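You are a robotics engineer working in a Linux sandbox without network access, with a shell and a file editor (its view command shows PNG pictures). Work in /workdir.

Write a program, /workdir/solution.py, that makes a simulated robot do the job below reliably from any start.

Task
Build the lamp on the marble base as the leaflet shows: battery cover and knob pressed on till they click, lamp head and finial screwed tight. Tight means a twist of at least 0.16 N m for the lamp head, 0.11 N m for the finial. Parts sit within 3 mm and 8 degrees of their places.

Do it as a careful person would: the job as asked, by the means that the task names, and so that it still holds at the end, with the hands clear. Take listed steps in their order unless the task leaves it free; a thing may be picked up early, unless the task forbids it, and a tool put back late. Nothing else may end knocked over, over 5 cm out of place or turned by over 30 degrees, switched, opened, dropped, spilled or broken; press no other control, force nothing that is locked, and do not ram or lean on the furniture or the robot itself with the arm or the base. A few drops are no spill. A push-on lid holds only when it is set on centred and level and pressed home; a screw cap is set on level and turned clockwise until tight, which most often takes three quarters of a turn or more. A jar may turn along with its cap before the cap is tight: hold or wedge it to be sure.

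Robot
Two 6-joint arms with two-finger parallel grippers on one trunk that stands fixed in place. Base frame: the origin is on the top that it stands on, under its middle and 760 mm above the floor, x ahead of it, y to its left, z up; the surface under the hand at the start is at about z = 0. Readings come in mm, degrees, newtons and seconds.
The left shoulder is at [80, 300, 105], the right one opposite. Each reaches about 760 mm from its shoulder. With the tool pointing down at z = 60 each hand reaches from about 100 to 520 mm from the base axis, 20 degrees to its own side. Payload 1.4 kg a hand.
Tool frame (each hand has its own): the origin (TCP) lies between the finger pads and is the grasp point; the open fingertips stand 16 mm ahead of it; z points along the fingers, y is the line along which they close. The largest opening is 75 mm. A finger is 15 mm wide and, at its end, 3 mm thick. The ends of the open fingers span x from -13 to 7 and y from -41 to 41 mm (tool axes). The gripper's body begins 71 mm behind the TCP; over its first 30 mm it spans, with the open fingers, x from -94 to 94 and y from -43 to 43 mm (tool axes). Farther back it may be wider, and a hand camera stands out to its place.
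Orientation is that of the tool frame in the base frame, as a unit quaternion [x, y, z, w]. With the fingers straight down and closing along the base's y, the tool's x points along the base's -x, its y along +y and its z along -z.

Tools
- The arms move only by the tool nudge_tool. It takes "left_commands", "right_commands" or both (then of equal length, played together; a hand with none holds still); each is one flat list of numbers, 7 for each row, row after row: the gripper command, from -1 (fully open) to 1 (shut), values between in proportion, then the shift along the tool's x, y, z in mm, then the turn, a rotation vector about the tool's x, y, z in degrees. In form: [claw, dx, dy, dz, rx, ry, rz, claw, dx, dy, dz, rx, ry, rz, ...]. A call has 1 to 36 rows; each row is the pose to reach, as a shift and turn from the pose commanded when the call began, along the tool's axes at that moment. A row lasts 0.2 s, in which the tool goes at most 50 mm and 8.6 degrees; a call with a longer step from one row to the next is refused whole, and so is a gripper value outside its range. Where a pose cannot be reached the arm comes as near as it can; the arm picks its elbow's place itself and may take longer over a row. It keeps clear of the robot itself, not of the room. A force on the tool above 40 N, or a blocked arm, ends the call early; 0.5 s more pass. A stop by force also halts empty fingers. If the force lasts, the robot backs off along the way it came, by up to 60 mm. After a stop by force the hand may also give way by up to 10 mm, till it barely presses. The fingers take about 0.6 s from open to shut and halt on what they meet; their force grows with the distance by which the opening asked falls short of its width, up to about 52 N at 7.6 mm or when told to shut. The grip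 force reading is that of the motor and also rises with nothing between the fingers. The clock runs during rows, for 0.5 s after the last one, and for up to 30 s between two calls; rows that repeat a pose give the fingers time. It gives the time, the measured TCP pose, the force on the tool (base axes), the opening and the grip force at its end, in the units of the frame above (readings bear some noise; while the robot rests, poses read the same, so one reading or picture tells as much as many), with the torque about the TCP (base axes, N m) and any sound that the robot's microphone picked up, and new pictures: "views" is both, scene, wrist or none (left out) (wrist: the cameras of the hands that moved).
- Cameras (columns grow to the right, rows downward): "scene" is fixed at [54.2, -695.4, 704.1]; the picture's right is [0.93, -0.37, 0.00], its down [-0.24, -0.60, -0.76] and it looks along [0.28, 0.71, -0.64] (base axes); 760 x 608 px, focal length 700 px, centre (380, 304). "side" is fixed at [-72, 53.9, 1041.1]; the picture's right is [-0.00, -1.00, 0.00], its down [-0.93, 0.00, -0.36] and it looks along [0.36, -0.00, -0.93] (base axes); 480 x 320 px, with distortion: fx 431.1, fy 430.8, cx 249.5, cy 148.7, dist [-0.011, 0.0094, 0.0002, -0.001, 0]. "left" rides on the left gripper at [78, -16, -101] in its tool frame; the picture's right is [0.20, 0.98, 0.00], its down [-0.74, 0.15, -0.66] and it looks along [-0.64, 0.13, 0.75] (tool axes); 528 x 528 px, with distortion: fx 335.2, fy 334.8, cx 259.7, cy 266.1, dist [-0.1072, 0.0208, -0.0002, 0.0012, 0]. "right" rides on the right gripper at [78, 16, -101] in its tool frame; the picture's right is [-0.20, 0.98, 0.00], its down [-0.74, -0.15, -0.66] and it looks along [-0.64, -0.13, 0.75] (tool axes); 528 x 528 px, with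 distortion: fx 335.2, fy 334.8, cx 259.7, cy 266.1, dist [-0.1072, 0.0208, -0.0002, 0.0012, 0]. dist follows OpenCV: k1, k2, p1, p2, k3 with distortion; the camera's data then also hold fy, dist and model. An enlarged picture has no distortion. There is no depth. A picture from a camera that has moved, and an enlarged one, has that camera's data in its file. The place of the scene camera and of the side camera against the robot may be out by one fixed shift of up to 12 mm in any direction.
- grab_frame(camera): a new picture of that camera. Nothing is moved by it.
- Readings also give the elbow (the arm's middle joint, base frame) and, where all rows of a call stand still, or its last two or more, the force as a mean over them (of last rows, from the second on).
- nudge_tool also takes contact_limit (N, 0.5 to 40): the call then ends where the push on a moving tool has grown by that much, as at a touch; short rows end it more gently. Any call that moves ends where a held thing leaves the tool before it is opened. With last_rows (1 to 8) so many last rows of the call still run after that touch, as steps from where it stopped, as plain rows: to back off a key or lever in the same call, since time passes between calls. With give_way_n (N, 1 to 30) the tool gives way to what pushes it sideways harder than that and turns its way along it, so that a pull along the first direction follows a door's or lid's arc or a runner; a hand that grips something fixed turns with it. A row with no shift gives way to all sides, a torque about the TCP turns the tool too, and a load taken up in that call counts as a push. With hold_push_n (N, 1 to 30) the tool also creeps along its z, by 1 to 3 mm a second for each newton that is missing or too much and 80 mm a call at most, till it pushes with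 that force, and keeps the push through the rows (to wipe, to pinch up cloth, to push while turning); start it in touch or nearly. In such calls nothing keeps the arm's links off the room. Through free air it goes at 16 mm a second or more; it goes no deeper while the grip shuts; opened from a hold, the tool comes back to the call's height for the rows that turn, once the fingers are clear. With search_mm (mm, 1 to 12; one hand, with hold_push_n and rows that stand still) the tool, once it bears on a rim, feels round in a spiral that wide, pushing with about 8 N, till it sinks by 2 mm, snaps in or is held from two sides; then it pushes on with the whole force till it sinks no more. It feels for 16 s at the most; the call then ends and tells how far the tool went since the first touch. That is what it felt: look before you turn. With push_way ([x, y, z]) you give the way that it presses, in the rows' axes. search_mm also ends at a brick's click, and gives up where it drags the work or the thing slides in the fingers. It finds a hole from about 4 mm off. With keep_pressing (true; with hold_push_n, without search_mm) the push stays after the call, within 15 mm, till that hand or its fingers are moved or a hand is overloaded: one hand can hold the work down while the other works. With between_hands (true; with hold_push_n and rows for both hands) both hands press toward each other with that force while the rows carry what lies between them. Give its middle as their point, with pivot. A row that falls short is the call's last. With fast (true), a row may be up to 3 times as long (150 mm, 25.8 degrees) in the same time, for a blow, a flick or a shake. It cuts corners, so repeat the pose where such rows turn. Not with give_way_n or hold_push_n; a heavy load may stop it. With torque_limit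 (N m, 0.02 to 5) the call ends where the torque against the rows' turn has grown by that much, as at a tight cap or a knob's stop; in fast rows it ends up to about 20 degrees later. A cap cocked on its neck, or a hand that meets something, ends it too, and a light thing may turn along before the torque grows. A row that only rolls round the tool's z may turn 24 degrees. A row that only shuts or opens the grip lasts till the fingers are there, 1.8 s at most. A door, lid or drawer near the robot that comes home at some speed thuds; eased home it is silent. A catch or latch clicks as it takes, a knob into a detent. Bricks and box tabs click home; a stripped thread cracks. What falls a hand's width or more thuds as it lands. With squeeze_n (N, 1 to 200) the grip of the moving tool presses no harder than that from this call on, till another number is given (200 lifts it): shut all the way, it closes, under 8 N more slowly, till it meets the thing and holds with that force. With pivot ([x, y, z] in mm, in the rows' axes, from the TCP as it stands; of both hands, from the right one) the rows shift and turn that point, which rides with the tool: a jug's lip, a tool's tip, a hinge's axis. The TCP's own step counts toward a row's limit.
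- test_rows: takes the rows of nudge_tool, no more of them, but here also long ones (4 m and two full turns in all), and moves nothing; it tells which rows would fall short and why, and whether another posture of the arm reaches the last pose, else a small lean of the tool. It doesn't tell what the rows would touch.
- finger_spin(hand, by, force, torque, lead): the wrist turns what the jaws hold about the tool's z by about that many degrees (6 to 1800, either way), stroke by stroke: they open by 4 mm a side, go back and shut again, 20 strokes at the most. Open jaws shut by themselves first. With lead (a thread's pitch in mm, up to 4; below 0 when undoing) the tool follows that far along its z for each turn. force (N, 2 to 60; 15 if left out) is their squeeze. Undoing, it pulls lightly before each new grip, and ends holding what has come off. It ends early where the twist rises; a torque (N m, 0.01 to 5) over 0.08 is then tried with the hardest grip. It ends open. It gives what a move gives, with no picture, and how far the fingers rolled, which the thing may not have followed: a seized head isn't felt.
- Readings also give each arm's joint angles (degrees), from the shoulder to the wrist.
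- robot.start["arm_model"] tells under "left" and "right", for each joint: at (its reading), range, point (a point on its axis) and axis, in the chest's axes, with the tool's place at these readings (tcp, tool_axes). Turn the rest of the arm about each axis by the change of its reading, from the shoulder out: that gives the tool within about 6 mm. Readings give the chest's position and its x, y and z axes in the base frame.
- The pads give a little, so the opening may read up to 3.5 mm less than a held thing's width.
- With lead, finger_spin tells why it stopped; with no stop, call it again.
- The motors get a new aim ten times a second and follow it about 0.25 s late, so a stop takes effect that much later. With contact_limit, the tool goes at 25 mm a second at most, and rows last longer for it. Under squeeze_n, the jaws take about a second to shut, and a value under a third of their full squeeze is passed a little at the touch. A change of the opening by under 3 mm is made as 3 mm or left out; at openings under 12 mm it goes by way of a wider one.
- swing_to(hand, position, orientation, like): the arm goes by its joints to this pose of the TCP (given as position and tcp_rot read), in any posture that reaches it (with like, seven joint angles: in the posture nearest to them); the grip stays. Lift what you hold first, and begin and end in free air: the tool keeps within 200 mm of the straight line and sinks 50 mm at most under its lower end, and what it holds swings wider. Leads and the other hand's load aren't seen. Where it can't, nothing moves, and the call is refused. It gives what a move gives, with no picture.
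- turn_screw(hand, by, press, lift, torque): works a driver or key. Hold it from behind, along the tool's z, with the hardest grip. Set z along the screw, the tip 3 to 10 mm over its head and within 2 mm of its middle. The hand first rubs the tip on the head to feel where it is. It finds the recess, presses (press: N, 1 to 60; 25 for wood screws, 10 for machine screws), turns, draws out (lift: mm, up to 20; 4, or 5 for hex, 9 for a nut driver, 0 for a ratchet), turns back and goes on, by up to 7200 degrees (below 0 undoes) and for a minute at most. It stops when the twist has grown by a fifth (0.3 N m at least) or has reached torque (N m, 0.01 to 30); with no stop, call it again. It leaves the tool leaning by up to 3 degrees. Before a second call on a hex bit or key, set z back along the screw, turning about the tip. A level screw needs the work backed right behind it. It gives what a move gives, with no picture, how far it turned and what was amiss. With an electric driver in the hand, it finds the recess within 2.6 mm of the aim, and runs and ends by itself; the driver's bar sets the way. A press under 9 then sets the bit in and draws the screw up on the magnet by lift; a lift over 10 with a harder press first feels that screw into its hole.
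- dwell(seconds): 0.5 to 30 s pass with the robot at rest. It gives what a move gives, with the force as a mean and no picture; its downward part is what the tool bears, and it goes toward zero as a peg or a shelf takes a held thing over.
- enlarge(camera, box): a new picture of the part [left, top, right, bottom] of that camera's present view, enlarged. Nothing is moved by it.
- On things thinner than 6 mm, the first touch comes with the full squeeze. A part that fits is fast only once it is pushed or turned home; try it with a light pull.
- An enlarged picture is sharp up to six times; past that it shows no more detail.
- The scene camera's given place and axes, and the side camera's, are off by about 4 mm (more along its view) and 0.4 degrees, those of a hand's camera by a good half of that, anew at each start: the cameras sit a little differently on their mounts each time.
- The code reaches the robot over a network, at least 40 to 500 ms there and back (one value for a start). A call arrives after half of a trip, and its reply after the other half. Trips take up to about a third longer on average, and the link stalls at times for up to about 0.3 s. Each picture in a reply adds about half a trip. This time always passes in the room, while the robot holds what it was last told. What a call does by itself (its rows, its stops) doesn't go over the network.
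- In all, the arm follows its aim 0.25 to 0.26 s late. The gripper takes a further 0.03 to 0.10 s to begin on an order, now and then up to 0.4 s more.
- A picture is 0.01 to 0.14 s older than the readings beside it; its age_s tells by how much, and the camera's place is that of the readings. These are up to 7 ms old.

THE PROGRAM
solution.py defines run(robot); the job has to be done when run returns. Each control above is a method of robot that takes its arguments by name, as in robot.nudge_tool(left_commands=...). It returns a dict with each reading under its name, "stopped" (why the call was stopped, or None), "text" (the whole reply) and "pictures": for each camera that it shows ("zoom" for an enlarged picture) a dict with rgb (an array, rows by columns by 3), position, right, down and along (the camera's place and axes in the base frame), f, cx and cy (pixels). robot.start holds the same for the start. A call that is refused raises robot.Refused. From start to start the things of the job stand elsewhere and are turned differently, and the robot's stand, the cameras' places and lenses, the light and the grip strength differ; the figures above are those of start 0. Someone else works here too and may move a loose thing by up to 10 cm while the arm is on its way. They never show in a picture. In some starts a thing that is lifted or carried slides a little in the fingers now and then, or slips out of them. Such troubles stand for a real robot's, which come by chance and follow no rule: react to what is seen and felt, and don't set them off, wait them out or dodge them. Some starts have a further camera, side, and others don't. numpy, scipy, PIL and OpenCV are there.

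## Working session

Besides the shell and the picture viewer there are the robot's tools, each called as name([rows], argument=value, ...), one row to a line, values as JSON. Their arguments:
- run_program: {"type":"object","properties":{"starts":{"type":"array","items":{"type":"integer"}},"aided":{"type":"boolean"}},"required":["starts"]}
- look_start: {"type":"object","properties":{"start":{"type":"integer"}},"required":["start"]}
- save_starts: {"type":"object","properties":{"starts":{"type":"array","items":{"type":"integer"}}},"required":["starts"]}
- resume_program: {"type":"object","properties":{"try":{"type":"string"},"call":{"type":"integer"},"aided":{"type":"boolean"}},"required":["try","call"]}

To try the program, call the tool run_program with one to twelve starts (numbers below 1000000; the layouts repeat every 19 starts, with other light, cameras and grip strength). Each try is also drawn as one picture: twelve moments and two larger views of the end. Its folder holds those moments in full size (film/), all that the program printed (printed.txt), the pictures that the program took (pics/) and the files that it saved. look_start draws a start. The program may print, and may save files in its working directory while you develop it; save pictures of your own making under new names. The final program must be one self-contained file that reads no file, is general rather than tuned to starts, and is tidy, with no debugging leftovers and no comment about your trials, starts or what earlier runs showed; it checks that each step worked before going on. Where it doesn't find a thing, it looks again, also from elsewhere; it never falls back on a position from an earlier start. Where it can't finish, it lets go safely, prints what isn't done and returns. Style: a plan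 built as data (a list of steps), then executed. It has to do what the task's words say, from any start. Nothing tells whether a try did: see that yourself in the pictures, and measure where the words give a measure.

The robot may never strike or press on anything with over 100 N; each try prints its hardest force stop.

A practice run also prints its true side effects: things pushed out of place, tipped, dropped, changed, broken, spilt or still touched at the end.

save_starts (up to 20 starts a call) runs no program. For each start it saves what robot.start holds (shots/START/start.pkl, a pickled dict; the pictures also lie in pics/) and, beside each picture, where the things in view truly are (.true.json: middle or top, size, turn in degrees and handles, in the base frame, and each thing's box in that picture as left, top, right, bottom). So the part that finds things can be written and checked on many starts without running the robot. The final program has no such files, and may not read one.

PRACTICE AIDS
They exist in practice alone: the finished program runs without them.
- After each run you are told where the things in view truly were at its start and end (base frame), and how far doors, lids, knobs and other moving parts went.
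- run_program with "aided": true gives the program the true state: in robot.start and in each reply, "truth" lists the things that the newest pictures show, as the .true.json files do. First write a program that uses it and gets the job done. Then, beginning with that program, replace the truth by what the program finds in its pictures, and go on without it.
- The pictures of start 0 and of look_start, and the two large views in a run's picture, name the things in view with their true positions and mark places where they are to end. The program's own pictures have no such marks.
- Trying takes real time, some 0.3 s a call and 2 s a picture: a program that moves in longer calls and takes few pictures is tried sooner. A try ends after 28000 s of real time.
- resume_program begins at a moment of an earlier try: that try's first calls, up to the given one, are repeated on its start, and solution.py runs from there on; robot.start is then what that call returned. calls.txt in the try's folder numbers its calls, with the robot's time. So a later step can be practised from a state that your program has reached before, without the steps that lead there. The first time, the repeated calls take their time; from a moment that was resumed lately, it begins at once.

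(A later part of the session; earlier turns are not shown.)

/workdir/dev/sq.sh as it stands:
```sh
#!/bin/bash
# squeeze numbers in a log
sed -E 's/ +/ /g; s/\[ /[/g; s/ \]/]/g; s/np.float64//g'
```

View /workdir/dev/m.jpg

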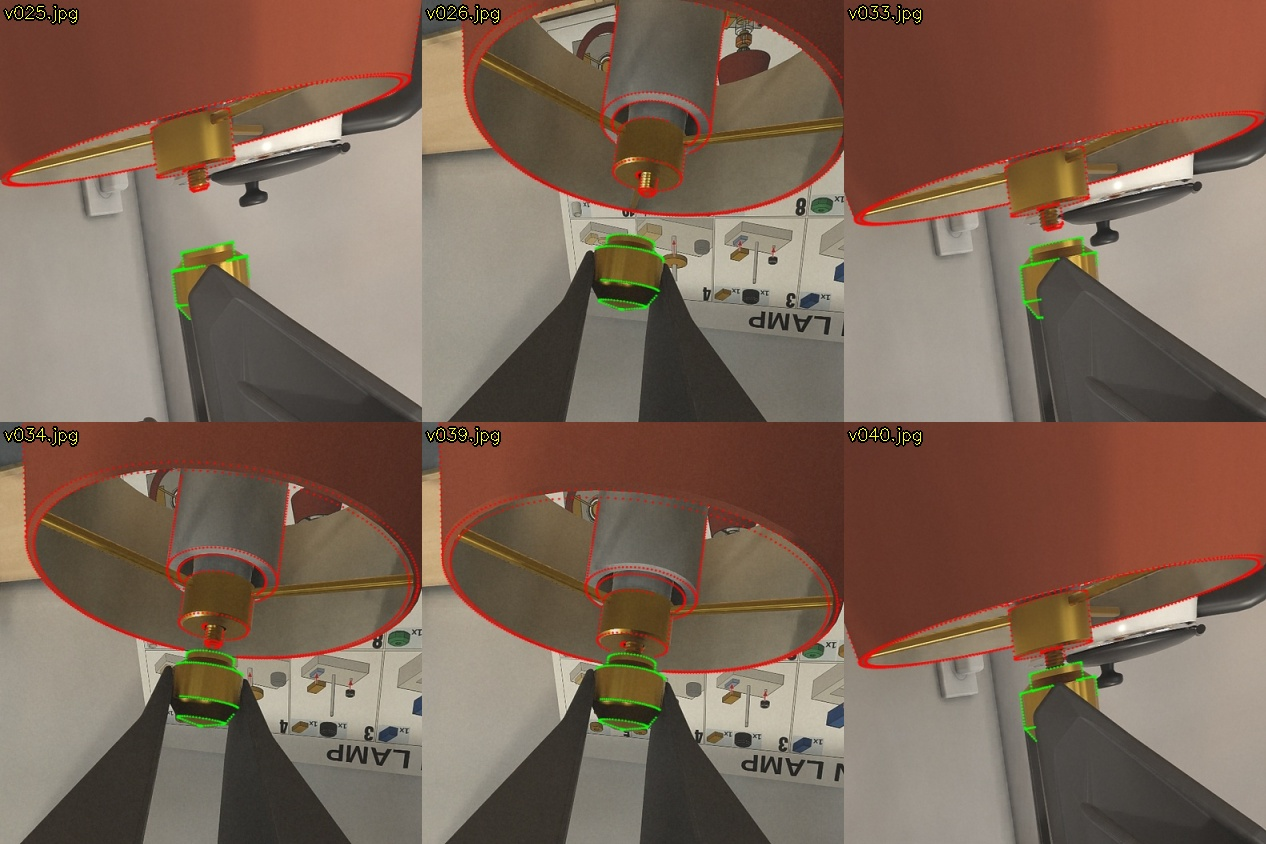

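```bash
cd /workdir/dev; cat src/45_arm.py src/70_hands.py harness.py build.py
```

```text
# ---------------------------------------------------------------- moving an arm

WIDEST, MOST_ROWS = 75.0, 36
STIFFNESS = np.radians([80.0, 80.0, 80.0, 10.0, 10.0, 10.0])
FRICTION = np.array([0.43, 0.2, 1.0, 0.62, 0.68, 0.8])
FRICTION_BY_LOAD = np.array([0.0, 0.26, 0.0, 0.47, 0.6, 0.0])
DROOP = np.array([0.0, 0.08, 0.17, 0.0, 0.0, 0.0])
TAP_SCATTER = np.array([0.07, 0.13, 0.09, 0.08, 0.07, 0.07])
PULSE_YIELD = 0.55
JOINT_LEVERS = np.array([8.0, 8.0, 7.0, 6.0, 6.0, 5.0])
EACH = np.arange(6)


class Arm:
    """One arm, led by its joints: each is commanded ahead of its goal by what its friction holds back."""

    def __init__(self, robot, side):
        self.robot, self.side = robot, side
        self.chain = Chain(robot.start["arm_model"][side], pose(robot.start["chest position"]))
        self.q = self.chain.at.copy()
        self.slack = np.zeros(6)
        self.opening = self.asked_opening = WIDEST
        self.command = self.chain.read_pose(self.q)
        self.lag, self.breakaway = np.array([DROOP, -DROOP]), np.zeros((2, 6))
        self.rest = np.array([10.0, -35.0, 100.0, 65.0, 90.0, 0.0])
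        self.load, self.weight = None, 0.0
        self.reply = robot.start
        self.sounds = ""

    def state(self):
        return ArmState(self.chain, self.q, self.slack, self.opening)

    def tool(self):
        return self.chain.true_pose(self.q, self.slack)

    def bodies(self, tool=None, opening=None):
        """The hand with its camera and its load, where it is or at another pose."""
        tool = self.tool() if tool is None else tool
        carried = [(self.load[0], tool @ self.load[1])] if self.load else []
        return hand_bodies(tool, self.opening if opening is None else opening) + [(CAMERA, tool)] + carried

    def links(self, q):
        """The hand, the wrist and the forearm in a posture."""
        return self.bodies(self.chain.true_pose(q)) + [(WRIST, self.chain.wrist(q)), (FOREARM, self.chain.forearm(q))]

    def drag(self, q, ways):
        """How far each joint, moving in these ways, stays behind its command."""
        return FRICTION + FRICTION_BY_LOAD * np.abs(self.chain.loads(q)) + self.lag[(ways > 0).astype(int), EACH]

    def take(self, reply):
        q = np.array(reply[f"{self.side}_joint angles"], float)[JOINTS]
        slope, rounding = self.chain.jacobian(q)[:3], reply[f"{self.side}_position"] - self.chain.read_pose(q)[:3, 3]
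        q += np.linalg.solve(slope.T @ slope + 8 * np.eye(6), slope.T @ rounding)
        self.slack = np.clip(self.slack + (q - self.q) / np.maximum(self.chain.backlash, 0.01), -1, 1)
        self.q, self.opening, self.reply = q, reply[f"{self.side}_opening"], reply
        self.sounds += str(reply.get("heard", ""))

    def send(self, commands, **options):
        """Plays the joint commands; an early stop is trouble."""
        poses = [self.command]
        for q in commands:
            last, target = poses[-1], self.chain.read_pose(q + self.pushing(q, self.weight * UP))
            step = inverse(last) @ target
            count = int(max(np.linalg.norm(step[:3, 3]) / 49, np.linalg.norm(turn_of(step)) / 8.4)) + 1
            poses += [between(last, target, (k + 1) / count) for k in range(count)]
        for first in range(1, len(poses), MOST_ROWS):
            targets = poses[first:first + MOST_ROWS]
            rows = [[1 - 2 * self.asked_opening / WIDEST, *row[:3, 3], *turn_of(row)] for row in inverse(self.command) @ targets]
            self.take(self.robot.nudge_tool(**{f"{self.side}_commands": np.ravel(rows).tolist()}, **options))
            self.command = targets[-1]
            log('   send', self.side, len(rows), self.reply['time_s'], self.tool()[:3, 3], 'lag', commands[-1] - self.q, 'F', self.reply[self.side + '_wrist_force'], self.opening, self.reply['stopped'] or '', [(k, v) for k, v in self.reply.items() if not k.startswith(('left', 'right', 'chest', 'stopped', 'text', 'time_s', 'pictures', 'truth'))] or '')  # DEV
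            behind = np.abs(turn_of(self.command @ inverse(self.chain.read_pose(self.q)))).max() > 25
            if reason := self.reply["stopped"] or behind and "it did not follow":
                self.swing(self.q)
                raise Stopped(f"the {self.side} arm was stopped: {reason}")

    def swing(self, q):
        """Goes to a posture by an absolute order, after which the commanded pose is known exactly."""
        self.command = self.chain.read_pose(q)
        with contextlib.suppress(self.robot.Refused):
            self.take(self.robot.swing_to(
                hand=self.side, position=self.command[:3, 3].tolist(), like=np.insert(q, 2, 0).tolist(),
                orientation=Rotation.from_matrix(self.command[:3, :3]).as_quat().tolist()))
            log('   swing', self.reply['time_s'], self.q - q)  # DEV

    def course(self, postures, pace):
        """Joint angles row by row along the postures, at most about pace mm apart, eased at both ends."""
        postures = np.array([self.q, *postures])
        along = np.r_[0, np.cumsum(np.linalg.norm(np.diff(postures, axis=0) * JOINT_LEVERS, axis=1) + 1e-6)]
        count = int(along[-1] / pace) + 3
        speeds = np.minimum(np.minimum(np.arange(count) + 0.7, np.arange(count)[::-1] + 0.4), 2.5)
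        marks = np.cumsum(speeds) / speeds.sum() * along[-1]
        return np.array([np.interp(marks, along, column) for column in postures.T]).T

    def leads(self, course):
        """For each row of a course, the way that each joint is moving: -1, 0 or 1."""
        ways, heading, anchor = np.zeros_like(course), np.zeros(6), self.q.copy()
        for joint in EACH:
            begun = 0
            for row, angle in enumerate(course[:, joint]):
                if (angle - anchor[joint]) * heading[joint] >= 0 and heading[joint]:
                    anchor[joint], begun = angle, row + 1
                elif abs(angle - anchor[joint]) > 0.3:
                    heading[joint], anchor[joint] = np.sign(angle - anchor[joint]), angle
                    ways[begun:row, joint], begun = heading[joint], row + 1
                ways[row, joint] = heading[joint]
        return ways

    def follow(self, postures, pace=40.0, push=0.0, free=True, **options):
        """Moves through the postures, pushing down with so many N; in free air it learns from where it comes to rest."""
        course, before = self.course(postures, pace), self.q
        ways = self.leads(course)
        commands = [q + way * self.drag(q, way) + self.pushing(q, -push * UP) for q, way in zip(course, ways)]
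        self.send([*commands, commands[-1]], **options)
        if free:
            sure = (ways[-1] * (course[-1] - course[max(-6, -len(course))]) > 0.6) & (np.abs(self.q - before) > 1)
            short = (course[-1] - self.q) * sure
            if self.load:
                sag = self.pushing(self.q, UP) * sure
                self.weight = np.clip(self.weight + sag @ short / (sag @ sag + 0.7), 0, 3)
            else:
                self.learn(self.lag, ways[-1], 0.5 * np.clip(ways[-1] * short, -0.3, 0.3))
        log('     follow short', ways[-1] * (course[-1] - self.q), 'ways', ways[-1], 'weight', round(self.weight, 2))  # DEV

    @staticmethod
    def learn(table, ways, change):
        index = (ways > 0).astype(int), EACH
        table[index] = np.clip(table[index] + change * np.abs(ways), -0.5, 1.0)

    def line(self, target, start=None, q=None):
        """The postures along a straight line of the tool, or None."""
        start, q = (self.tool(), self.q) if start is None else (start, q)
        step = inverse(start) @ target
        count = int(max(np.linalg.norm(step[:3, 3]) / 15, np.linalg.norm(turn_of(step)) / 5)) + 1
        postures = []
        for k in range(count):
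            q = self.chain.solve(between(start, target, (k + 1) / count), q)
            if q is None:
                return None
            postures.append(q)
        return postures

    def glide(self, target, pace=25.0, **options):
        """Moves the tool along a straight line."""
        postures = self.line(target)
        if postures is None:
            raise Trouble(f"the {self.side} arm does not reach {target[:3, 3].round()}")
        self.follow(postures, pace, **options)

    def circle(self, start, pivot, angle, **options):
        """Moves the tool from a pose round the vertical through a point."""
        postures = [self.q]
        for part in np.linspace(0, angle, int(abs(angle) / 5) + 2)[1:]:
            postures.append(self.chain.solve(turned(start, part * UP, pivot), postures[-1]))
            if postures[-1] is None:
                postures.pop()
                break
        self.follow(postures, 50, **options)

    def settle(self, target, point, within, tries=8):
        """Taps the joints, in steps finer than their friction allows otherwise, till the tool has the pose.

        The tolerances are those of a point in the tool frame: sideways, in height, in lean and in heading."""
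        within = np.array(within)[[0, 0, 1, 2, 2, 3]]
        for count in range(tries + 1):
            tool = self.tool()
            miss = np.r_[apply(target, point) - apply(tool, point), turn_of(target @ inverse(tool))] / within
            log('     settle miss', miss * within)  # DEV
            if np.abs(miss).max() < 1 + 0.06 * count:
                return True
            if count < tries:
                self.tap(fewest_steps(self.chain.jacobian(self.q, apply(tool, point)) / within[:, None], miss))
        return False

    def tap(self, wanted):
        """Moves each joint by about so much, with a short pulse past its friction."""
        ways, before = np.sign(wanted), self.q
        wanted = np.abs(wanted) + np.abs(ways) * self.chain.backlash * (1 - ways * self.slack)
        small, drag = wanted < 0.6, self.drag(before, ways)
        pulse = ways * (drag + np.where(small, self.breakaway[(ways > 0).astype(int), EACH] + wanted / PULSE_YIELD, wanted))
        rest = ways * np.where(small, wanted, drag + wanted)
        self.send([before + pulse, before + pulse, before + rest, before + rest])
        gone = ways * (self.q - before)
        short = np.clip(0.6 * (wanted - gone) / PULSE_YIELD, -0.3, 0.3)
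        self.learn(self.breakaway, ways, np.where(gone < 0.03, 0.12 + 0.5 * wanted, short) * small)
        self.learn(self.lag, ways, 0.4 * short * ~small)
        log('     tap', wanted * ways, 'gone', self.q - before)  # DEV

    def set_opening(self, opening, **options):
        """Works the fingers and leaves the arm as it is."""
        self.asked_opening = float(np.clip(opening, 0, WIDEST))
        row = [1 - 2 * self.asked_opening / WIDEST, 0, 0, 0, 0, 0, 0]
        self.take(self.robot.nudge_tool(**{f"{self.side}_commands": row * (2 if opening else 6)}, **options))
        log('   fingers', self.side, self.reply['time_s'], self.opening, self.reply[self.side + '_grip_force'], self.tool()[:3, 3], self.reply['stopped'] or '', self.reply.get('heard', ''))  # DEV

    def pushing(self, q, force, point=PAD):
        """The joint commands, beyond a posture, with which a point in the tool frame pushes with this force."""
        return self.chain.jacobian(q, apply(self.chain.read_pose(q), point))[:3].T @ force / np.radians(1000) / STIFFNESS


def fewest_steps(slope, miss):
    """Joint steps that take most of the miss away, with as few and as sure-footed joints as will do."""
    scatter = TAP_SCATTER * np.linalg.norm(slope, axis=0)
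    best, steps = np.inf, np.zeros(6)
    for count in range(1, 7):
        for joints in map(list, itertools.combinations(EACH, count)):
            part = slope[:, joints]
            step = np.linalg.solve(part.T @ part + np.diag((scatter[joints] * 3) ** 2), part.T @ miss)
            left = ((miss - part @ step) ** 2).sum() + (scatter[joints] ** 2 * (1 + 9 * step ** 2) + 0.02).sum()
            if left < best:
                best, steps = left, np.zeros(6)
                steps[joints] = step
    return steps


# ---------------------------------------------------------------- taking and setting down

HOVER = 40.0
PLAY, EASE = 13.0, 7.0
SQUEEZE = 18.0


@dataclass
class Hold:
    """A way to hold a part: the arm, the tool's pose in the part's frame, and the part's width there."""
    arm: Arm
    grip: np.ndarray
    width: float
    play: float = PLAY          # how much wider the fingers open for it
    worth: float = 0.0
    origin: np.ndarray = None   # the pose that the part was taken from

    def is_filled(self):
        return -4.5 < self.arm.opening - self.width < 2.5


class Hands:
    """Takes parts up, measures how they sit in the fingers, and sets them down."""

    def __init__(self, rig):
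        self.rig, self.things, self.hold = rig, rig.things, None

    def others(self, *without):
        """What may hide a thing from a camera."""
        return [thing for name, thing in self.things.items() if name not in without and (name in PARTS or name == "base")]

    def worth(self, name, hold, frame, heights=(0, HOVER), play=PLAY):
        """How well a hold suits a part at these heights over a pose; minus infinity if it does not."""
        total = 0.0
        for height in heights:
            total += self.rig.comfort(hold.arm, shifted(frame @ hold.grip, height * UP), hold.width + play, [name])
            if total == -np.inf:
                break
        return total / len(heights)

    def holds(self, name, frame):
        """The ways in which a part at that pose can be taken from above; where room is short, also cramped ones."""
        found = []
        for play, raised, extra in ((PLAY, False, 0), (EASE, False, 4), (PLAY, True, 7), (EASE, True, 11)):
            for arm, (grip, width, cost) in itertools.product(self.rig.arms.values(), PARTS[name].grips(frame, raised)):
                hold = Hold(arm, grip, width, play)
                hold.worth = self.worth(name, hold, frame, play=play) - 0.7 * cost - extra
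                if hold.worth > -np.inf:
                    hold.worth -= 12 * self.masked(arm, name, frame, shifted(frame @ grip, HOVER * UP))
                    found.append(hold)
            if len(found) > 3:
                break
        return found

    def masked(self, arm, name, frame, tool):
        """The share of a part that other things hide from the camera of a hand at that pose."""
        points, eye = apply(frame, PARTS[name].solid.probes[::7]), (tool @ self.rig.lenses[arm.side].on_tool)[:3, 3]
        hidden = np.zeros(len(points), bool)
        for solid, place in self.others(name):
            if np.linalg.norm((place[:3, 3] - (eye + frame[:3, 3]) / 2)[:2]) < 75 + solid.radius:
                hidden |= solid.hides(apply(inverse(place), points), apply(inverse(place), eye), -0.5)
        return hidden.mean()

    def locate(self, arm, name, span):
        """Measures a part's pose, near where it is thought to be, in a close view."""
        part, frame, others = PARTS[name], self.things[name][1], self.others(name)
        if self.masked(arm, name, frame, arm.tool()) > 0.6:
            return frame
        view = self.rig.look_closely(arm, apply(frame, part.solid.middle), 2 * part.solid.bound + 2 * span + 10)
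        yaw = float(part.period > 0 or lean_of(frame) > 20)
        start = search([view], part.solid, frame, [span, span, 0, 0, 0, 0], 0.7, others, view.pose[:3, :3])
        seen = fit([view], part.solid, frame, [2, 2, 1.5, 0, 0, 4 * yaw], [1.5, 1, 0.6], others, start)
        sure = support([view], part.solid, seen, 0.4, others)
        log('    locate', name, (seen - frame)[:3, 3], turn_of(seen @ inverse(frame)), 'support', round(sure, 2), round(self.rival(view, name, seen), 2)); show(view, [(part.solid, seen)])  # DEV
        if sure < BARELY_SEEN or sure < self.rival(view, name, seen) - 0.05:
            raise Trouble(f"the {name} is not where it was")
        self.things[name] = part.solid, seen
        return seen

    def rival(self, view, name, frame):
        """How well the view shows the part at best if it is a good deal nearer or farther than at this pose."""
        solid, others, best = PARTS[name].solid, self.others(name), 0.0
        axes = turn(heading_of(frame[:3, 3] - view.eye) * UP)
        for far in (-45, -22, 22, 45, 70):
            guess = shifted(frame, far * axes[:, 0])
            if len(Outline(view, solid, guess, others)) > 0.5 * len(Outline(view, solid, frame, others)):
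                guess = search([view], solid, guess, [11, 8, 2, 0, 0, 0], 1.0, others, axes)
                best = max(best, support([view], solid, search([view], solid, guess, [1, 1, 1, 0, 0, 0], 0.4, others), 0.4, others))
        return best

    def close(self, name, hold, squeeze=SQUEEZE):
        hold.arm.set_opening(0, squeeze_n=squeeze)
        if not hold.is_filled():
            raise Trouble(f"the fingers missed the {name}")

    def straddle(self, name, hold, *later):
        """Brings the open fingers to both sides of a part."""
        hold.arm.asked_opening = min(hold.width + hold.play, WIDEST)
        tool = self.things[name][1] @ hold.grip
        self.rig.reach(hold.arm, shifted(tool, HOVER * UP), tool, *later)
        hold.arm.glide(shifted(self.locate(hold.arm, name, 7) @ hold.grip, 1.5 * UP))
        hold.arm.settle(self.locate(hold.arm, name, 2) @ hold.grip, PAD, (1.3, 1.2, 1.5, 2))

    def grasp(self, name, hold):
        self.straddle(name, hold)
        self.close(name, hold)
        solid, hold.origin = self.things.pop(name)
        hold.arm.load, hold.arm.weight, self.hold = (solid, inverse(hold.arm.tool()) @ hold.origin), 0.0, hold

    def take(self, name, hold):
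        self.grasp(name, hold)
        hold.arm.weight = PARTS[name].weight
        hold.arm.glide(shifted(hold.arm.tool(), HOVER * UP))
        self.inspect(hold.arm, name)

    def inspect(self, arm, name):
        """Measures how the part sits in the fingers."""
        solid, held = arm.load
        frame, axes = arm.tool() @ held, arm.tool()[:3, :3]
        view = self.rig.look_closely(arm, apply(frame, solid.middle), 2 * solid.bound + 14)
        start = search([view], solid, frame, [4, 3, 4, 0, 0, 0], 0.7, axes=axes)
        seen = fit([view], solid, frame, [2, 1.5, 2, 1, 5, 1], [1.5, 1, 0.6], (), start, axes)
        sure = support([view], solid, seen, 0.4)
        log('    inspect', name, (seen - frame)[:3, 3] @ axes, turn_of(seen @ inverse(frame)) @ axes, 'held y', apply(inverse(arm.tool()) @ seen, solid.middle)[1].round(2), 'support', round(sure, 2)); show(view, [(solid, seen)])  # DEV
        if sure < BARELY_SEEN:
            raise Trouble(f"the {name} is not in the fingers as it should be")
        arm.load = solid, inverse(arm.tool()) @ seen

    def set_down(self, name, hold, frame, settled):
        """Puts the held part on the table at a pose, from which it comes to rest in another."""
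        arm, tool = hold.arm, frame @ inverse(hold.arm.load[1])
        self.rig.reach(arm, shifted(tool, 0.8 * HOVER * UP), tool)
        arm.glide(shifted(tool, 2 * UP))
        arm.settle(tool, PAD, (4, 1.2, 2.5, 4), 3)
        self.let_go(name, hold, settled, hold.play)

    def let_go(self, name, hold, frame, play=EASE):
        self.things[name] = PARTS[name].solid, frame
        log('    weight', name, round(hold.arm.weight, 2))  # DEV
        hold.arm.load, hold.arm.weight, self.hold = None, 0.0, None
        hold.arm.set_opening(hold.width + play)
        self.back_off(hold.arm)

    def back_off(self, arm):
        """Draws the hand up and back, in the plane of its fingers, to where it has the most room."""
        tool = arm.tool()
        back = unit(np.cross(UP, tool[:3, 1]))
        ways = [arm.line(shifted(tool, rise * UP + draw * back)) for rise, draw in ((45, 0), (42, 25), (32, 42), (20, 50), (8, 55))]
        gaps = [([self.rig.gap(arm, q) for q in way], way) for way in ways if way]
        if not gaps:
            raise Trouble(f"the {arm.side} hand cannot back off")
        arm.follow(max(gaps, key=lambda each: each[0][-1] + 20 * min(*each[0], 1))[1], 25)
import base64, zlib, traceback
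class Spy:
    def __init__(s, r, start, n): s.r = r; s.start = start; s.Refused = r.Refused; s.n = n
    def __getattr__(s, name):
        def f(**k):
            s.n += 1; return getattr(s.r, name)(**k)
        return f
ARM_KEYS = 'q slack opening asked_opening command lag breakaway weight'.split()
def solid_of(n):
    return PARTS[n].solid if n in PARTS else {'base': BASE, 'mast': MAST, 'behind base': BEHIND_BASE}.get(n) or (ARM_FOOT if 'foot' in n else PAST_TRAY[n.split()[1]] if 'past' in n else TRAY)
def snapshot(b, step, **more):
    rig = b.rig; n = rig.robot.n; start = rig.robot.start
    start = {**start, 'pictures': {c: {**p, 'rgb': np.zeros_like(p['rgb'])} for c, p in start['pictures'].items() if c in SIDES}}
    open(f'ck{n}.pkl', 'wb').write(zlib.compress(pickle.dumps(dict(start=start, errors=rig.errors, things={n: f for n, (_, f) in rig.things.items()}, step=step, calls=n, more=more, built=b.built, layout=b.layout,
                     arms={s: {**{k: getattr(a, k) for k in ARM_KEYS}, 'load': a.load and ([n for n in PARTS if PARTS[n].solid is a.load[0]][0], a.load[1])} for s, a in rig.arms.items()}))))
    log('CHECKPOINT', n, 'next step', step, list(more), 'wall', round(time.time() - T0), 'cpu', round(time.process_time()))
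def restore(robot):
    if isinstance(CK, list):
        ck = min(CK, key=lambda c: np.abs(np.subtract(c['key'], robot.start['left_position'] + robot.start['right_position'])).sum())
        rig = Rig(Spy(robot, robot.start, 0))
    else:
        ck = CK; rig = Rig(Spy(robot, ck['start'], ck['calls']))
    s = Survey(rig); b = Builder(rig, s); rig.errors = s.errors = ck['errors']; b.layout = ck['layout']
    pickle.dump(rig.robot.start, open('start.pkl', 'wb'))
    set_errors(s.chains, [], rig.errors)
    rig.things.update({n: (solid_of(n), f) for n, f in ck['things'].items()}); s.fence()
    if 'arms' in ck:
        b.built = ck['built']
        for side, a in rig.arms.items():
            for k in ARM_KEYS: setattr(a, k, ck['arms'][side][k])
            load = ck['arms'][side]['load']; a.load = load and (PARTS[load[0]].solid, load[1])
    else: s.raise_hands()
    return b, ck
T0 = time.time()
import glob,sys,re,base64,zlib,pickle
"""python3 dev/build.py [final | exp.py [checkpoint.pkl]]; without a checkpoint the 19 stored surveys are embedded"""
src=''.join(open(f).read() for f in sorted(glob.glob('/workdir/dev/src/*.py')))
arg=sys.argv[1] if len(sys.argv)>1 else ''
if arg=='final':
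    src=''.join(l for l in src.splitlines(True) if not l.rstrip().endswith('# DEV'))
elif arg:
    src+='\n\n'+open('/workdir/dev/harness.py').read()+open('/workdir/dev/'+arg).read()
    if len(sys.argv)>2:raw=open(sys.argv[2],'rb').read();c=pickle.loads(zlib.decompress(raw));print('calls',c['calls'],'step',c['step'])
    else:
        L=[];ld=lambda f:pickle.load(open(f,'rb'))
        for k in range(19):
            st=ld('/workdir/runs/'+('009' if k in(0,2,13) else '010' if k<10 else '011')+f'_start{k}/start.pkl');T=ld(f'/workdir/dev/cal/found{k}.pkl')
            T.setdefault('lampshade',dict(ld('/workdir/dev/cal/parts.pkl')[k])['lampshade'])
            L.append(dict(key=st['left_position']+st['right_position'],errors=ld(f'/workdir/dev/cal/{k}.pkl')[0],things=T,step=0,layout=k))
        raw=zlib.compress(pickle.dumps(L))
    src+='\nCK = pickle.loads(zlib.decompress(base64.b64decode(%r)))\n'%base64.b64encode(raw).decode()
compile(src,'solution.py','exec');open('/workdir/solution.py','w').write(src);print(len(src.splitlines()),'lines')
```

```bash
cd /workdir/dev; cat src/55_rig.py src/60_survey.py; grep -n "sight\|STROKE" ../runs/017_start15/log.txt | ./sq.sh | head -24 | cut -c1-200
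```

```text
# ---------------------------------------------------------------- both arms among the things

SIDES = {"left": 1, "right": -1}
ELBOW_ROOM = 40.0
# The gaps that a way keeps, the best first: in full, and as they grow for each mm from an end that has less.
BERTHS = [(22, 0.1), (14, 0.03), (6, 0.0)]
RAISINGS = [(0, 10, -10), (10, 0, -10), (12, 10, -10), (25, 0, -10), (25, 10, 0), (40, -10, 0), (40, 10, 0), (10, 25, 0)]


class Rig:
    """The arms and their cameras, and what is known to stand around them."""

    def __init__(self, robot):
        self.robot = robot
        self.arms = {side: Arm(robot, side) for side in SIDES}
        self.lenses = {side: self.view(arm, robot.start["pictures"][side]) for side, arm in self.arms.items()}
        self.random = np.random.default_rng(0)
        self.things = {"mast": (MAST, np.eye(4))}
        for side, arm in self.arms.items():
            self.things[f"{side} foot"] = ARM_FOOT, pose([*arm.chain.points[0, :2], 0])

    def other(self, arm):
        return self.arms["left" if arm.side == "right" else "right"]

    def view(self, arm, picture):
        keep(arm, picture, self)  # DEV
        return View(picture, arm.state(), [each.state() for each in self.arms.values()])

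    def foresee(self, arm, q):
        """The view that an arm's camera would have at these joint angles, without a picture of its own."""
        view = copy.copy(self.lenses[arm.side])
        view.state = ArmState(arm.chain, q, arm.slack, arm.opening)
        view.states = [view.state, self.other(arm).state()]
        view.place()
        return view

    def look(self, arm):
        return self.view(arm, self.robot.grab_frame(camera=arm.side)["pictures"][arm.side])

    def look_closely(self, arm, point, width):
        """An enlarged view that is so many mm wide around a point."""
        lens = self.foresee(arm, arm.q)
        plane = (lens.project(point) - lens.centre) / lens.focal
        middle = lens.centre + lens.focal * plane / (1 + 0.1 * min(plane @ plane, 1))
        limit = lens.rgb.shape[0]
        half = np.clip(width / 2 * lens.focal[0] / np.linalg.norm(point - lens.eye), limit / 12, limit / 2)
        corner = np.clip(middle - half, 0, limit - 2 * half)
        reply = self.robot.enlarge(camera=arm.side, box=[int(value) for value in (*corner, *(corner + 2 * half))])
        return self.view(arm, reply["pictures"]["zoom"])

    def gap(self, arm, q, enough=30.0, without=()):
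        """How near the hand, with its load, comes to anything in this posture; the other arm counts as wider than it is."""
        links, other = arm.links(q), self.other(arm)
        things = [thing for name, thing in self.things.items() if name not in without]
        least = clearance(links[:-1], things, min(enough, lowest(links)))
        return clearance(links, other.links(other.q), least + ELBOW_ROOM) - ELBOW_ROOM

    def comfort(self, arm, tool, opening, without=()):
        """How well an empty hand can work at a pose close to things, or minus infinity if it cannot."""
        q = arm.chain.solve(tool)
        if q is None or arm.chain.room(q) < 0.5:
            return -np.inf
        palm, *fingers = hand_bodies(tool, opening)
        things = [thing for name, thing in self.things.items() if name not in without]
        body = [palm, (CAMERA, tool), (WRIST, arm.chain.wrist(q))]
        body_gap = clearance(body, things, min(20, lowest(body)))
        if body_gap < 4:
            return -np.inf
        finger_gap = clearance(fingers, [(TRAY_RIM if solid is TRAY else solid, frame) for solid, frame in things], 8)
        if min(finger_gap, lowest(fingers)) < 0.8:
            return -np.inf
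        across = max(0, -SIDES[arm.side] * heading_of(tool[:3, 3] - arm.chain.points[0]) - 25)
        return -10 / finger_gap - 40 / body_gap - 10 / (1 + min(arm.chain.room(q), 15)) - abs(q[4] - 90) / 30 - across / 15

    def posture(self, arm, tool, gap=25.0):
        """The joint angles for a pose that is well clear of everything, or None."""
        q = arm.chain.solve(tool)
        return q if q is not None and arm.chain.room(q) > 2 and self.gap(arm, q, gap) >= gap else None

    def vantage(self, arm, point, merit, count=30, rolls=(0, 0), stay=True):
        """The posture, of the present one and some that look at a point, whose view has the most merit."""
        on_tool, bearing = self.lenses[arm.side].on_tool, heading_of(point - arm.chain.points[0])

        def drawn():
            askew, tilt, distance, up, aside = self.random.uniform([-75, 10, 220, 8, -12], [75, 70, 330, 26, 12])
            axes = hand_axes(bearing + askew, tilt) @ turn([0, 0, self.random.uniform(*rolls)])
            return self.posture(arm, pose(point - axes @ (on_tool[:3, 3] + distance * turn([aside, -up, 0])[:, 2]), axes))

        found = list(itertools.islice((q for q in (drawn() for _ in range(50 * count)) if q is not None), count))
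        if stay and self.gap(arm, arm.q) >= 18:
            found.append(arm.q)
        if not found:
            raise Trouble(f"the {arm.side} hand finds no place to look from")
        return max(found, key=lambda q: merit(self.foresee(arm, q)) * (1.3 if q is arm.q else 1))

    def lifted(self, arm, q):
        """Some postures in which the hand is higher than in this one."""
        postures = [arm.chain.solve(shifted(arm.chain.true_pose(q), height * UP), q) for height in (45, 90)]
        postures += [q - [0, back, up, tip, 0, 0] for back, up, tip in RAISINGS]
        return [each for each in postures if each is not None and arm.chain.room(each) > 0]

    def route(self, arm, goal, berths=BERTHS):
        """The shortest of some plain ways to a posture that keeps clear of everything, as postures, or None."""
        def length(first, second):
            return np.linalg.norm((nodes[first] - nodes[second]) * JOINT_LEVERS)

        @functools.cache
        def gap(*q):
            return self.gap(arm, np.array(q), berths[0][0])

        @functools.cache
        def free(first, second, margin, growth):
            count = int(length(first, second) / 18) + 2
            for k in sorted(range(1, count + 1), key=lambda k: abs(k - count / 2)):
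                q = nodes[first] + (nodes[second] - nodes[first]) * k / count
                if gap(*q) < min(margin, *(gap(*end) - 1.5 + growth * np.linalg.norm((q - end) * JOINT_LEVERS) for end in nodes[:2])):
                    return False
            return True

        if clearance(arm.links(goal), self.other(arm).links(self.other(arm).q)) < 15:
            return None
        raised = self.lifted(arm, arm.q)
        nodes = [arm.q, goal, arm.rest, *raised, *self.lifted(arm, goal)]
        paths = [[node for node in (0, first, middle, last, 1) if node is not None] for middle in (None, 2)
                 for first in (None, *range(3, 3 + len(raised))) for last in (None, *range(3 + len(raised), len(nodes)))]
        paths.sort(key=lambda path: sum(map(length, path, path[1:])) + 20 * len(path))
        for berth, path in itertools.product(berths, paths):
            if all(free(*leg, *berth) for leg in itertools.pairwise(path)):
                if berth != BERTHS[0]: log('    narrow route', berth, path)  # DEV
                return [nodes[node] for node in path[1:]]
        return None

    def go(self, arm, goal):
        """Moves an arm to a posture, clear of everything."""
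        if np.abs(goal - arm.q).max() > 1.2:
            if (postures := self.route(arm, goal)) is None:
                raise Trouble(f"the {arm.side} arm finds no free way")
            arm.follow(postures, 28.0 if arm.load else 40.0)

    def rest(self):
        """Sends both arms to rest, first the one that reaches farther across."""
        for arm in sorted(self.arms.values(), key=lambda arm: -arm.q[0]):
            self.go(arm, arm.rest)

    def reach(self, arm, tool, *later):
        """Moves a hand to a pose, after the other arm has made room for that and for the later poses."""
        other, goals = self.other(arm), [arm.chain.solve(each) for each in (tool, *later)]
        if goals[0] is None:
            raise Trouble(f"the {arm.side} arm does not reach {tool[:3, 3].round()}")
        links = [link for q in goals if q is not None for link in arm.links(q)]
        for retreat in [other.rest - [aside, 0, 0, 0, 0, 0] for aside in (0, 35, 70)]:
            if clearance(links, other.links(other.q), 100) > ELBOW_ROOM + 20 and self.route(arm, goals[0], BERTHS[:2]):
                break
            self.go(other, retreat)
        self.go(arm, goals[0])


# ---------------------------------------------------------------- the survey

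# Poses of the left hand (the right one's are their mirror images) that are above anything in the middle of the table:
# place, heading, tilt and roll.
FIRST_LOOKS = [((270, 220, 220), -35, 25, 0), ((310, 250, 235), -50, 40, 15), ((330, 210, 250), -70, 45, 0),
               ((250, 250, 265), -30, 55, -20), ((280, 130, 240), -40, 30, -25), ((230, 150, 230), -12, 38, 15)]


class Survey:
    """Calibrates the arms against what their cameras see, and finds the base and the trays."""

    def __init__(self, rig):
        self.rig, self.views = rig, []
        self.chains = [arm.chain for arm in rig.arms.values()]
        self.errors = np.zeros(2 * len(ERROR_SPREADS))

    def raise_hands(self):
        for arm in self.rig.arms.values():
            arm.glide(turned(shifted(arm.tool(), [-15, 0, 55]), [0, -14, 0], arm.tool()[:3, 3]))
            arm.follow([arm.rest])
            arm.swing(arm.rest - [0, 2, 0, 0, 0, 0])

    def first_looks(self):
        for side, sign in SIDES.items():
            arm = self.rig.arms[side]
            for place, heading, tilt, roll in FIRST_LOOKS:
                axes = hand_axes(sign * heading, tilt) @ turn([0, 0, sign * roll])
                arm.follow([arm.chain.solve(pose(np.multiply(place, [1, sign, 1]), axes))])
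                self.views.append(self.rig.look(arm))
            arm.follow([arm.rest])

    def match_features(self):
        """Calibrates on the features that the views share, and returns those with their places."""
        rows = track_features(self.views)

        def misses(values):
            set_errors(self.chains, self.views, values)
            return ray_misses(self.views, rows)[0].ravel()

        self.errors = refine(misses, np.tile(ERROR_SPREADS, 2), [30, 15, 8, 4, 2, 1, 1], self.errors, 0.1)
        miss, points = ray_misses(self.views, rows)
        good = np.linalg.norm(miss, axis=1) < 2
        good &= np.bincount(rows[:, 1].astype(int), good)[rows[:, 1].astype(int)] >= 3
        log('features', len(rows), good.sum(), np.median(np.linalg.norm(miss, axis=1)), '\n', self.errors.reshape(2, -1))  # DEV
        return rows[good], points[good]

    def find_base(self, points):
        """Finds the base by its veins, which are thick with features, and then by its edges."""
        low = points[np.abs(points[:, 2] - SLAB_TOP) < 16]
        if len(low) < 20:
            raise Trouble("the marble base is not in sight")
        around = np.linalg.norm(low[:, None, :2] - low[:, :2], axis=2) < 80
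        veins = low[around[around.sum(1).argmax()]]
        middle = np.r_[np.percentile(veins[:, :2], [5, 95], axis=0).mean(0), np.median(veins[:, 2]) - SLAB_TOP]
        found = [search(self.views, BASE, standing(middle + [x, y, 0], yaw), [12, 12, 0, 0, 0, 5], 4)
                 for x in (0, 20) for y in (-15, 15) for yaw in (-8, 0, 8)]
        frame = max(found, key=lambda frame: support(self.views, BASE, frame, 4))
        frame = search(self.views, BASE, frame, [6, 6, 4, 0, 0, 3], 2)
        log('base', middle, len(veins), frame[:3, 3], turn_of(frame), support(self.views, BASE, frame, 2))  # DEV
        self.rig.things["base"] = BASE, frame

    def find_trays(self):
        base = self.rig.things["base"][1]
        for side, (x, y) in TRAY_BESIDE_BASE.items():
            found = [search(self.views, TRAY, base @ pose([x + dx, y + dy, 0]), [15, 15, 0, 0, 0, 3], 5)
                     for dx in (-25, 0, 25) for dy in (-12, 12)]
            frame = max(found, key=lambda frame: support(self.views, TRAY, frame, 5))
            frame = search(self.views, TRAY, frame, [8, 8, 0, 0, 0, 2], 1.5)
            log('tray', side, frame[:3, 3], turn_of(frame), (inverse(base) @ frame)[:3, 3], support(self.views, TRAY, frame, 2))  # DEV
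            self.rig.things[f"{side} tray"] = TRAY, frame

    def level(self, rows, reaches):
        """Calibrates on the features and on the edges of the base and the trays, which stand level on the table."""
        names = [name for name in ("base", "left tray", "right tray") if name in self.rig.things]
        for reach in reaches:
            solids, frames = zip(*(self.rig.things[name] for name in names))
            edges = [[each.seek(reach) for each in outlines(self.views, *thing)] for thing in zip(solids, frames)]
            starts = [standing([*frame[:2, 3], 0], heading_of(frame[:3, 0])) for frame in frames]

            def misses(values):
                set_errors(self.chains, self.views, values[:len(self.errors)])
                result = [ray_misses(self.views, rows)[0].ravel()]
                for k, (x, y, yaw) in enumerate(values[len(self.errors):].reshape(-1, 3)):
                    self.rig.things[names[k]] = solids[k], moved(starts[k], np.array([x, y, 0, 0, 0, yaw]))
                    result += [each.misses(self.rig.things[names[k]][1]) for each in edges[k]]
                return np.concatenate(result)

            worth = 0.1 * np.concatenate([np.ones(3 * len(rows))] + [0.2 * each.strength for own in edges for each in own])
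            values = refine(misses, np.r_[np.tile(ERROR_SPREADS, 2), np.tile([20, 20, 3], len(names))],
                            [2 * reach, reach, reach / 3], np.r_[self.errors, np.zeros(3 * len(names))], worth)
            self.errors = self.rig.errors = values[:len(self.errors)]
        m = misses(values); log('level', np.median(np.abs(m[:3 * len(rows)])), np.median(np.abs(m[3 * len(rows):][worth[3 * len(rows):] > .01])), [(self.rig.things[n][1][:2, 3], heading_of(self.rig.things[n][1][:3, 0])) for n in names], '\n', self.errors.reshape(2, -1))  # DEV

    def fence(self):
        things = self.rig.things
        things["behind base"] = BEHIND_BASE, things["base"][1]
        for side in SIDES:
            things[f"past {side} tray"] = PAST_TRAY[side], things[f"{side} tray"][1]

    def ground(self, side):
        """Points all over a tray and the table beside it."""
        grid = np.array([[x, y, 12.0] for x in range(-210, 211, 21) for y in range(-180, 181, 20)])
        return apply(self.rig.things[f"{side} tray"][1], grid)

    def look_over(self, arm, points, count, earlier=()):
        """Takes views that, from different sides, show the points that earlier views show least."""
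        foot, blinds = arm.chain.points[0], [self.rig.things[name] for name in ("base", f"{arm.side} foot")]

        choices = []
        for _ in range(3000):
            bearing, radius, z, tilt, askew, roll = self.rig.random.uniform([-85, 170, 125, -5, -75, -12], [85, 460, 250, 30, 75, 12])
            tool = pose(foot * [1, 1, 0] + radius * way(bearing) + z * UP, hand_axes(bearing + askew, tilt) @ turn([0, 0, roll]))
            if (q := self.rig.posture(arm, tool)) is not None:
                choices.append((q, self.rig.foresee(arm, q).merits(points, blinds)))
                if len(choices) == 150:
                    break
        covered, chosen = sum((view.merits(points, blinds) for view in earlier), np.zeros(len(points))), []
        for _ in range(min(count, len(choices))):
            q, seen = choices.pop(int(np.argmax([seen @ 0.35 ** covered for _, seen in choices])))
            covered += seen
            chosen.append(q)
        log('cover', arm.side, np.percentile(covered, [2, 10, 25, 50]))  # DEV
        views = []
        while chosen:
            self.rig.go(arm, chosen.pop(int(np.argmin([np.linalg.norm((q - arm.q) * JOINT_LEVERS) for q in chosen]))))
            views.append(self.rig.look(arm))
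        return views

    def look_rolled(self, arm, rolls):
        """Takes a view of the base with the hand on its side, which tells the camera's errors from those of the wrist."""
        top = apply(self.rig.things["base"][1], oblong(110, 150, SLAB_TOP))
        self.rig.go(arm, self.rig.vantage(arm, top.mean(0), lambda view: view.merits(top).sum(), rolls=rolls, stay=False))
        self.views.append(self.rig.look(arm))

    def seek(self, names, place):
        """Finds parts anew: around the place where they were, and failing that all over the table."""
        things, views = self.rig.things, []
        for name in names:
            things.pop(name, None)
        arms = sorted((arm for arm in self.rig.arms.values() if not arm.load),
                      key=lambda arm: np.linalg.norm(arm.chain.points[0] - place))
        near = floor_under(things, np.vstack([circle(radius, 0, 16, place) for radius in (15, 35, 60, 90, 120)])) + 12 * UP
        middle = apply(things["base"][1], [[x, y, 12] for x in range(-260, 121, 20) for y in range(-120, 121, 20)])
        rounds = [(arm, near, 3) for arm in arms] + [(arm, np.vstack([self.ground(arm.side), middle]), 9) for arm in arms]
        for arm, points, count in rounds:
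            self.rig.rest()
            things["unseen"] = UNSEEN_PARTS, pose(points.mean(0) * [1, 1, 0])
            try:
                views += self.look_over(arm, points, count, views)
            finally:
                del things["unseen"]
            names = Finder(things, views).find(names)
            if not names:
                return
        raise Trouble(f"not found: {', '.join(names)}")

    def run(self):
        things = self.rig.things
        self.raise_hands()
        self.first_looks()
        rows, points = self.match_features()
        self.find_base(points)
        self.level(rows, [4, 2.5])
        self.find_trays()
        self.fence()
        for side, arm in self.rig.arms.items():
            things["unseen"] = UNSEEN_PARTS, things[f"{side} tray"][1]
            self.views += self.look_over(arm, self.ground(side), 9, self.views)
            for rolls in ((-115, -70), (70, 115)):
                self.look_rolled(arm, rolls)
            self.rig.go(arm, arm.rest)
        del things["unseen"]
        rows = self.match_features()[0]
        self.level(rows, [3, 2, 1.5])
        if missing := Finder(things, self.views).find(PARTS):
            self.seek(missing, things["left tray"][1][:3, 3])
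44: sight [0.31 0.18 0.16] [-0.09 -0.29 0.05] support [0.43 0.53] off [1.17 -1.68 188.41] lean 0.4 [5, 6]
63: sight [-0.23 -0.42 -0.52] [0.04 0.08 0.06] support [0.52 0.45] off [-0.45 -0.5 174.71] lean 0.2 [7, 8]
94: sight [0.12 0.43 -0.32] [0.8 -0.64 0.09] support [0.45 0.53] off [0.2 0.07 168.73] lean 0.2 [9, 10]
121: STROKE 0 (14, 0.2) False turned [0.26 0.19 -59.74] drift [0.06 0.19 -0.74] T [0.03, 0.0, 0.08] F [-4.4, 1.5, 0.0] 16.3 39.2 
129: STROKE 1 (14, 0.2) False turned [-0.18 -0.22 -119.85] drift [0.68 -2.34 -0.86] T [0.01, 0.16, 0.06] F [-3.6, 0.4, 0.2] 15.0 39.4 
137: STROKE 2 (14, 0.2) False turned [-0.03 0.27 -119.65] drift [0.64 -0.7 -0.83] T [0.0, -0.02, 0.04] F [-3.7, 1.2, -0.3] 15.5 39.7 
145: STROKE 3 (14, 0.2) False turned [-0.02 0.65 -119.63] drift [0.02 -0.3 -1.32] T [0.07, 0.04, 0.05] F [-4.4, 1.7, -0.1] 15.1 39.2 
156: STROKE 4 (14, 0.2) False turned [-0.05 1.18 -119.24] drift [-0.29 1.85 -0.87] T [0.05, 0.12, 0.06] F [-4.0, 1.5, -0.1] 13.5 39.2 
167: STROKE 5 (14, 0.2) False turned [-0.14 0.47 -119.23] drift [-0.04 -0.04 -1.12] T [0.06, 0.06, 0.1] F [-5.0, 1.3, 0.0] 16.3 39.7 
175: STROKE 6 (14, 0.2) False turned [0.19 0.25 -119.96] drift [0.29 -1.16 -1.] T [0.0, -0.05, 0.08] F [-4.4, 1.3, 0.2] 10.4 39.7 
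186: STROKE 7 (14, 0.2) False turned [0.13 0.87 -119.35] drift [-0.42 1.22 -0.65] T [0.09, 0.09, 0.11] F [-3.7, 2.0, -0.1] 14.9 39.2 
194: STROKE 8 (14, 0.2) False turned [-0.28 0.08 -119.94] drift [0.32 -1.65 -0.56] T [-0.01, -0.06, 0.09] F [-4.5, 0.1, 0.4] 15.6 39.4 
202: STROKE 9 (14, 0.2) False turned [0.06 0.1 -119.46] drift [0.6 -0.4 -0.99] T [0.05, 0.07, 0.08] F [-4.1, 1.0, 0.0] 14.9 39.7 
213: STROKE 10 (14, 0.2) False turned [-0.04 0.6 -119.61] drift [-0.11 0.58 -1.27] T [0.07, 0.04, 0.08] F [-3.1, 1.1, 0.1] 9.4 39.4 
221: STROKE 11 (14, 0.2) False turned [-0.16 0.24 -119.58] drift [0.1 -0.54 -1.1] T [0.03, 0.08, 0.07] F [-4.3, 0.9, -0.1] 14.7 39.2 
247: STROKE 12 (14, 0.2) True turned [-0.49 -0.42 -54.96] drift [0.11 -2.47 -0.39] T [0.04, 0.02, -0.07] F [0.1, -0.4, -0.7] 15.1 39.7 
276: STROKE 13 (14, 0.2) True turned [-1.15 -0.67 -31.19] drift [0.5 -1.93 -0.75] T [0.13, -0.05, 0.0] F [1.3, -2.0, 0.2] 9.8 39.4 
283: sight [0.36 -0.05 1.08] [0. -0.67 0.] support [0.43 0.45] off [0.36 -0.08 163.08] lean 0.7 [13, 14]
314: sight [0.84 -1.16 0.6] [0.26 0.13 0.01] support [0.65 0.58] off [1.73 -0.04 264.96] lean 0.2 [18, 19]
329: sight [-0.41 -0.53 -0.31] [-0.06 -0.04 0.05] support [0.43 0.67] off [-0.8 -0.36 186.49] lean 0.6 [20, 21]
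351: sight [0.64 0.44 0.15] [0.21 0.2 -0.05] support [0.66 0.57] off [1.08 -0.23 182.81] lean 1.0 [22, 23]
361: sight [-0.31 -0.29 -0.05] [-0.05 0.09 0.04] support [0.51 0.66] off [-0.41 0.09 188.18] lean 0.2 [24, 25]
386: sight [0.37 0.12 -0.28] [-0.72 -0.56 0.02] support [0.52 0.23] off [0.65 -0.39 178.65] lean 0.3 [26, 27]
397: sight [0.35 -0.54 1.1] [-0. -0.01 0.] support [0.59 0.46] off [0.31 -0.56 179.1] lean 0.0 [28, 29]
```

```bash
cd /workdir/dev; grep -h "stopped\|torque" ../runs/017_start1[45]/log.txt | grep -v STROKE | ./sq.sh | cut -c1-330 | sed -n '1,3p;$p'; cat ../runs/01[2-8]*/log.txt | grep -E "^ +send" | ./sq.sh | sed -E 's/.* F \[[^]]*\] [0-9.]+ //; s/[0-9.-]+/N/g' | cut -c1-150 | sort | uniq -c | sort -rn | head -20; cat src/00_head.py | head -60; cat ed.py
```

```text
 send right 26 399.5 [416.21 -40.3 179.02] lag [13.95 19.4 -28.94 34.69 51.54 78.52] F [-2.6, -1.7, -0.3] 39.8 stopped in row 12 (right hand): the torque grew by the amount asked; the commanded pose is now the measured one 
left_torque: [-0.05, 0.0, -0.02]
right_torque: [0.11, 0.06, -0.17]
right_torque: [0.02, -0.01, -0.01]
   1813 
      5 stopped in row N (right hand): the torque grew by the amount asked; the commanded pose is now the measured one 
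      5 stopped in row N (left hand): the torque grew by the amount asked; the commanded pose is now the measured one 
      4 stopped in row N (right hand): the held thing left the tool; the commanded pose is now the measured one 
      2 [('heard', 'snap')]
      1 stopped in row N (left hand): the arm was blocked (forearm on something outside); the commanded pose is now the measured one 
      1 [('right hand out of reach, approached as far as the arm can', 'row N (row N: the arm would meet the other arm; short by N mm and N degrees)')] 
"""Builds the column lamp of the leaflet on its marble base.

Lengths are in mm and angles in degrees. A pose is a 4 x 4 matrix in the base frame.
"""
import contextlib
import copy
import functools
import itertools
from dataclasses import dataclass

import cv2
import numpy as np
from scipy.spatial import ConvexHull
from scipy.spatial.transform import Rotation

import pickle, time, traceback  # DEV
np.set_printoptions(precision=2, suppress=True, linewidth=220)  # DEV
LOG, KEPT = [], []  # DEV
def log(*a): LOG or LOG.append(open('log.txt', 'w')); print(*a, file=LOG[0], flush=True)  # DEV
def keep(arm, picture, rig): KEPT.append(1); open('views.pkl', 'ab').write(pickle.dumps(dict(side=arm.side, picture={**picture, 'rgb': cv2.imencode('.png', picture['rgb'])[1]}, states={s: (a.q, a.slack, a.opening) for s, a in rig.arms.items()}, truth=arm.reply.get('truth'), errors=getattr(rig, 'errors', None), things={n: f for n, (_, f) in getattr(rig, 'things', {}).items()}, held={s: a.load and a.load[1] for s, a in rig.arms.items()}))); log('  picture', len(KEPT) - 1, arm.side)  # DEV
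UP = np.array([0.0, 0.0, 1.0])


class Trouble(Exception):
    """Something did not work; the step that it belongs to may be tried again."""


class Stopped(Trouble):
    """A move ended early."""


# ---------------------------------------------------------------- geometry

def turn(vector):
    """The rotation matrix of a rotation vector."""
    return cv2.Rodrigues(np.radians(np.asarray(vector, float)))[0]


def turn_of(matrix):
    """The rotation vector of a rotation matrix or a pose."""
    return Rotation.from_matrix(matrix[:3, :3]).as_rotvec(degrees=True)


def pose(place=(0, 0, 0), axes=np.eye(3)):
    result = np.eye(4)
    result[:3, :3], result[:3, 3] = axes, place
    return result


def standing(place, yaw=0.0):
    return pose(place, turn([0, 0, yaw]))


def inverse(frame):
    return pose(-frame[:3, :3].T @ frame[:3, 3], frame[:3, :3].T)


def apply(frame, points):
    return np.asarray(points, float) @ frame[:3, :3].T + frame[:3, 3]

def sub(p,*pairs):
    import glob
    p=glob.glob('/workdir/dev/src/'+p+'*')[0] if p[0].isdigit() else p
    s=open(p).read()
    for a,b in zip(pairs[::2],pairs[1::2]):
        if isinstance(a,tuple):
            i=s.index(a[0]);j=s.index(a[1],i) if a[1] else len(s);s=s[:i]+b+s[j:]
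        else:
            assert s.count(a)==1,(p,a,s.count(a));s=s.replace(a,b)
    open(p,'w').write(s)
```

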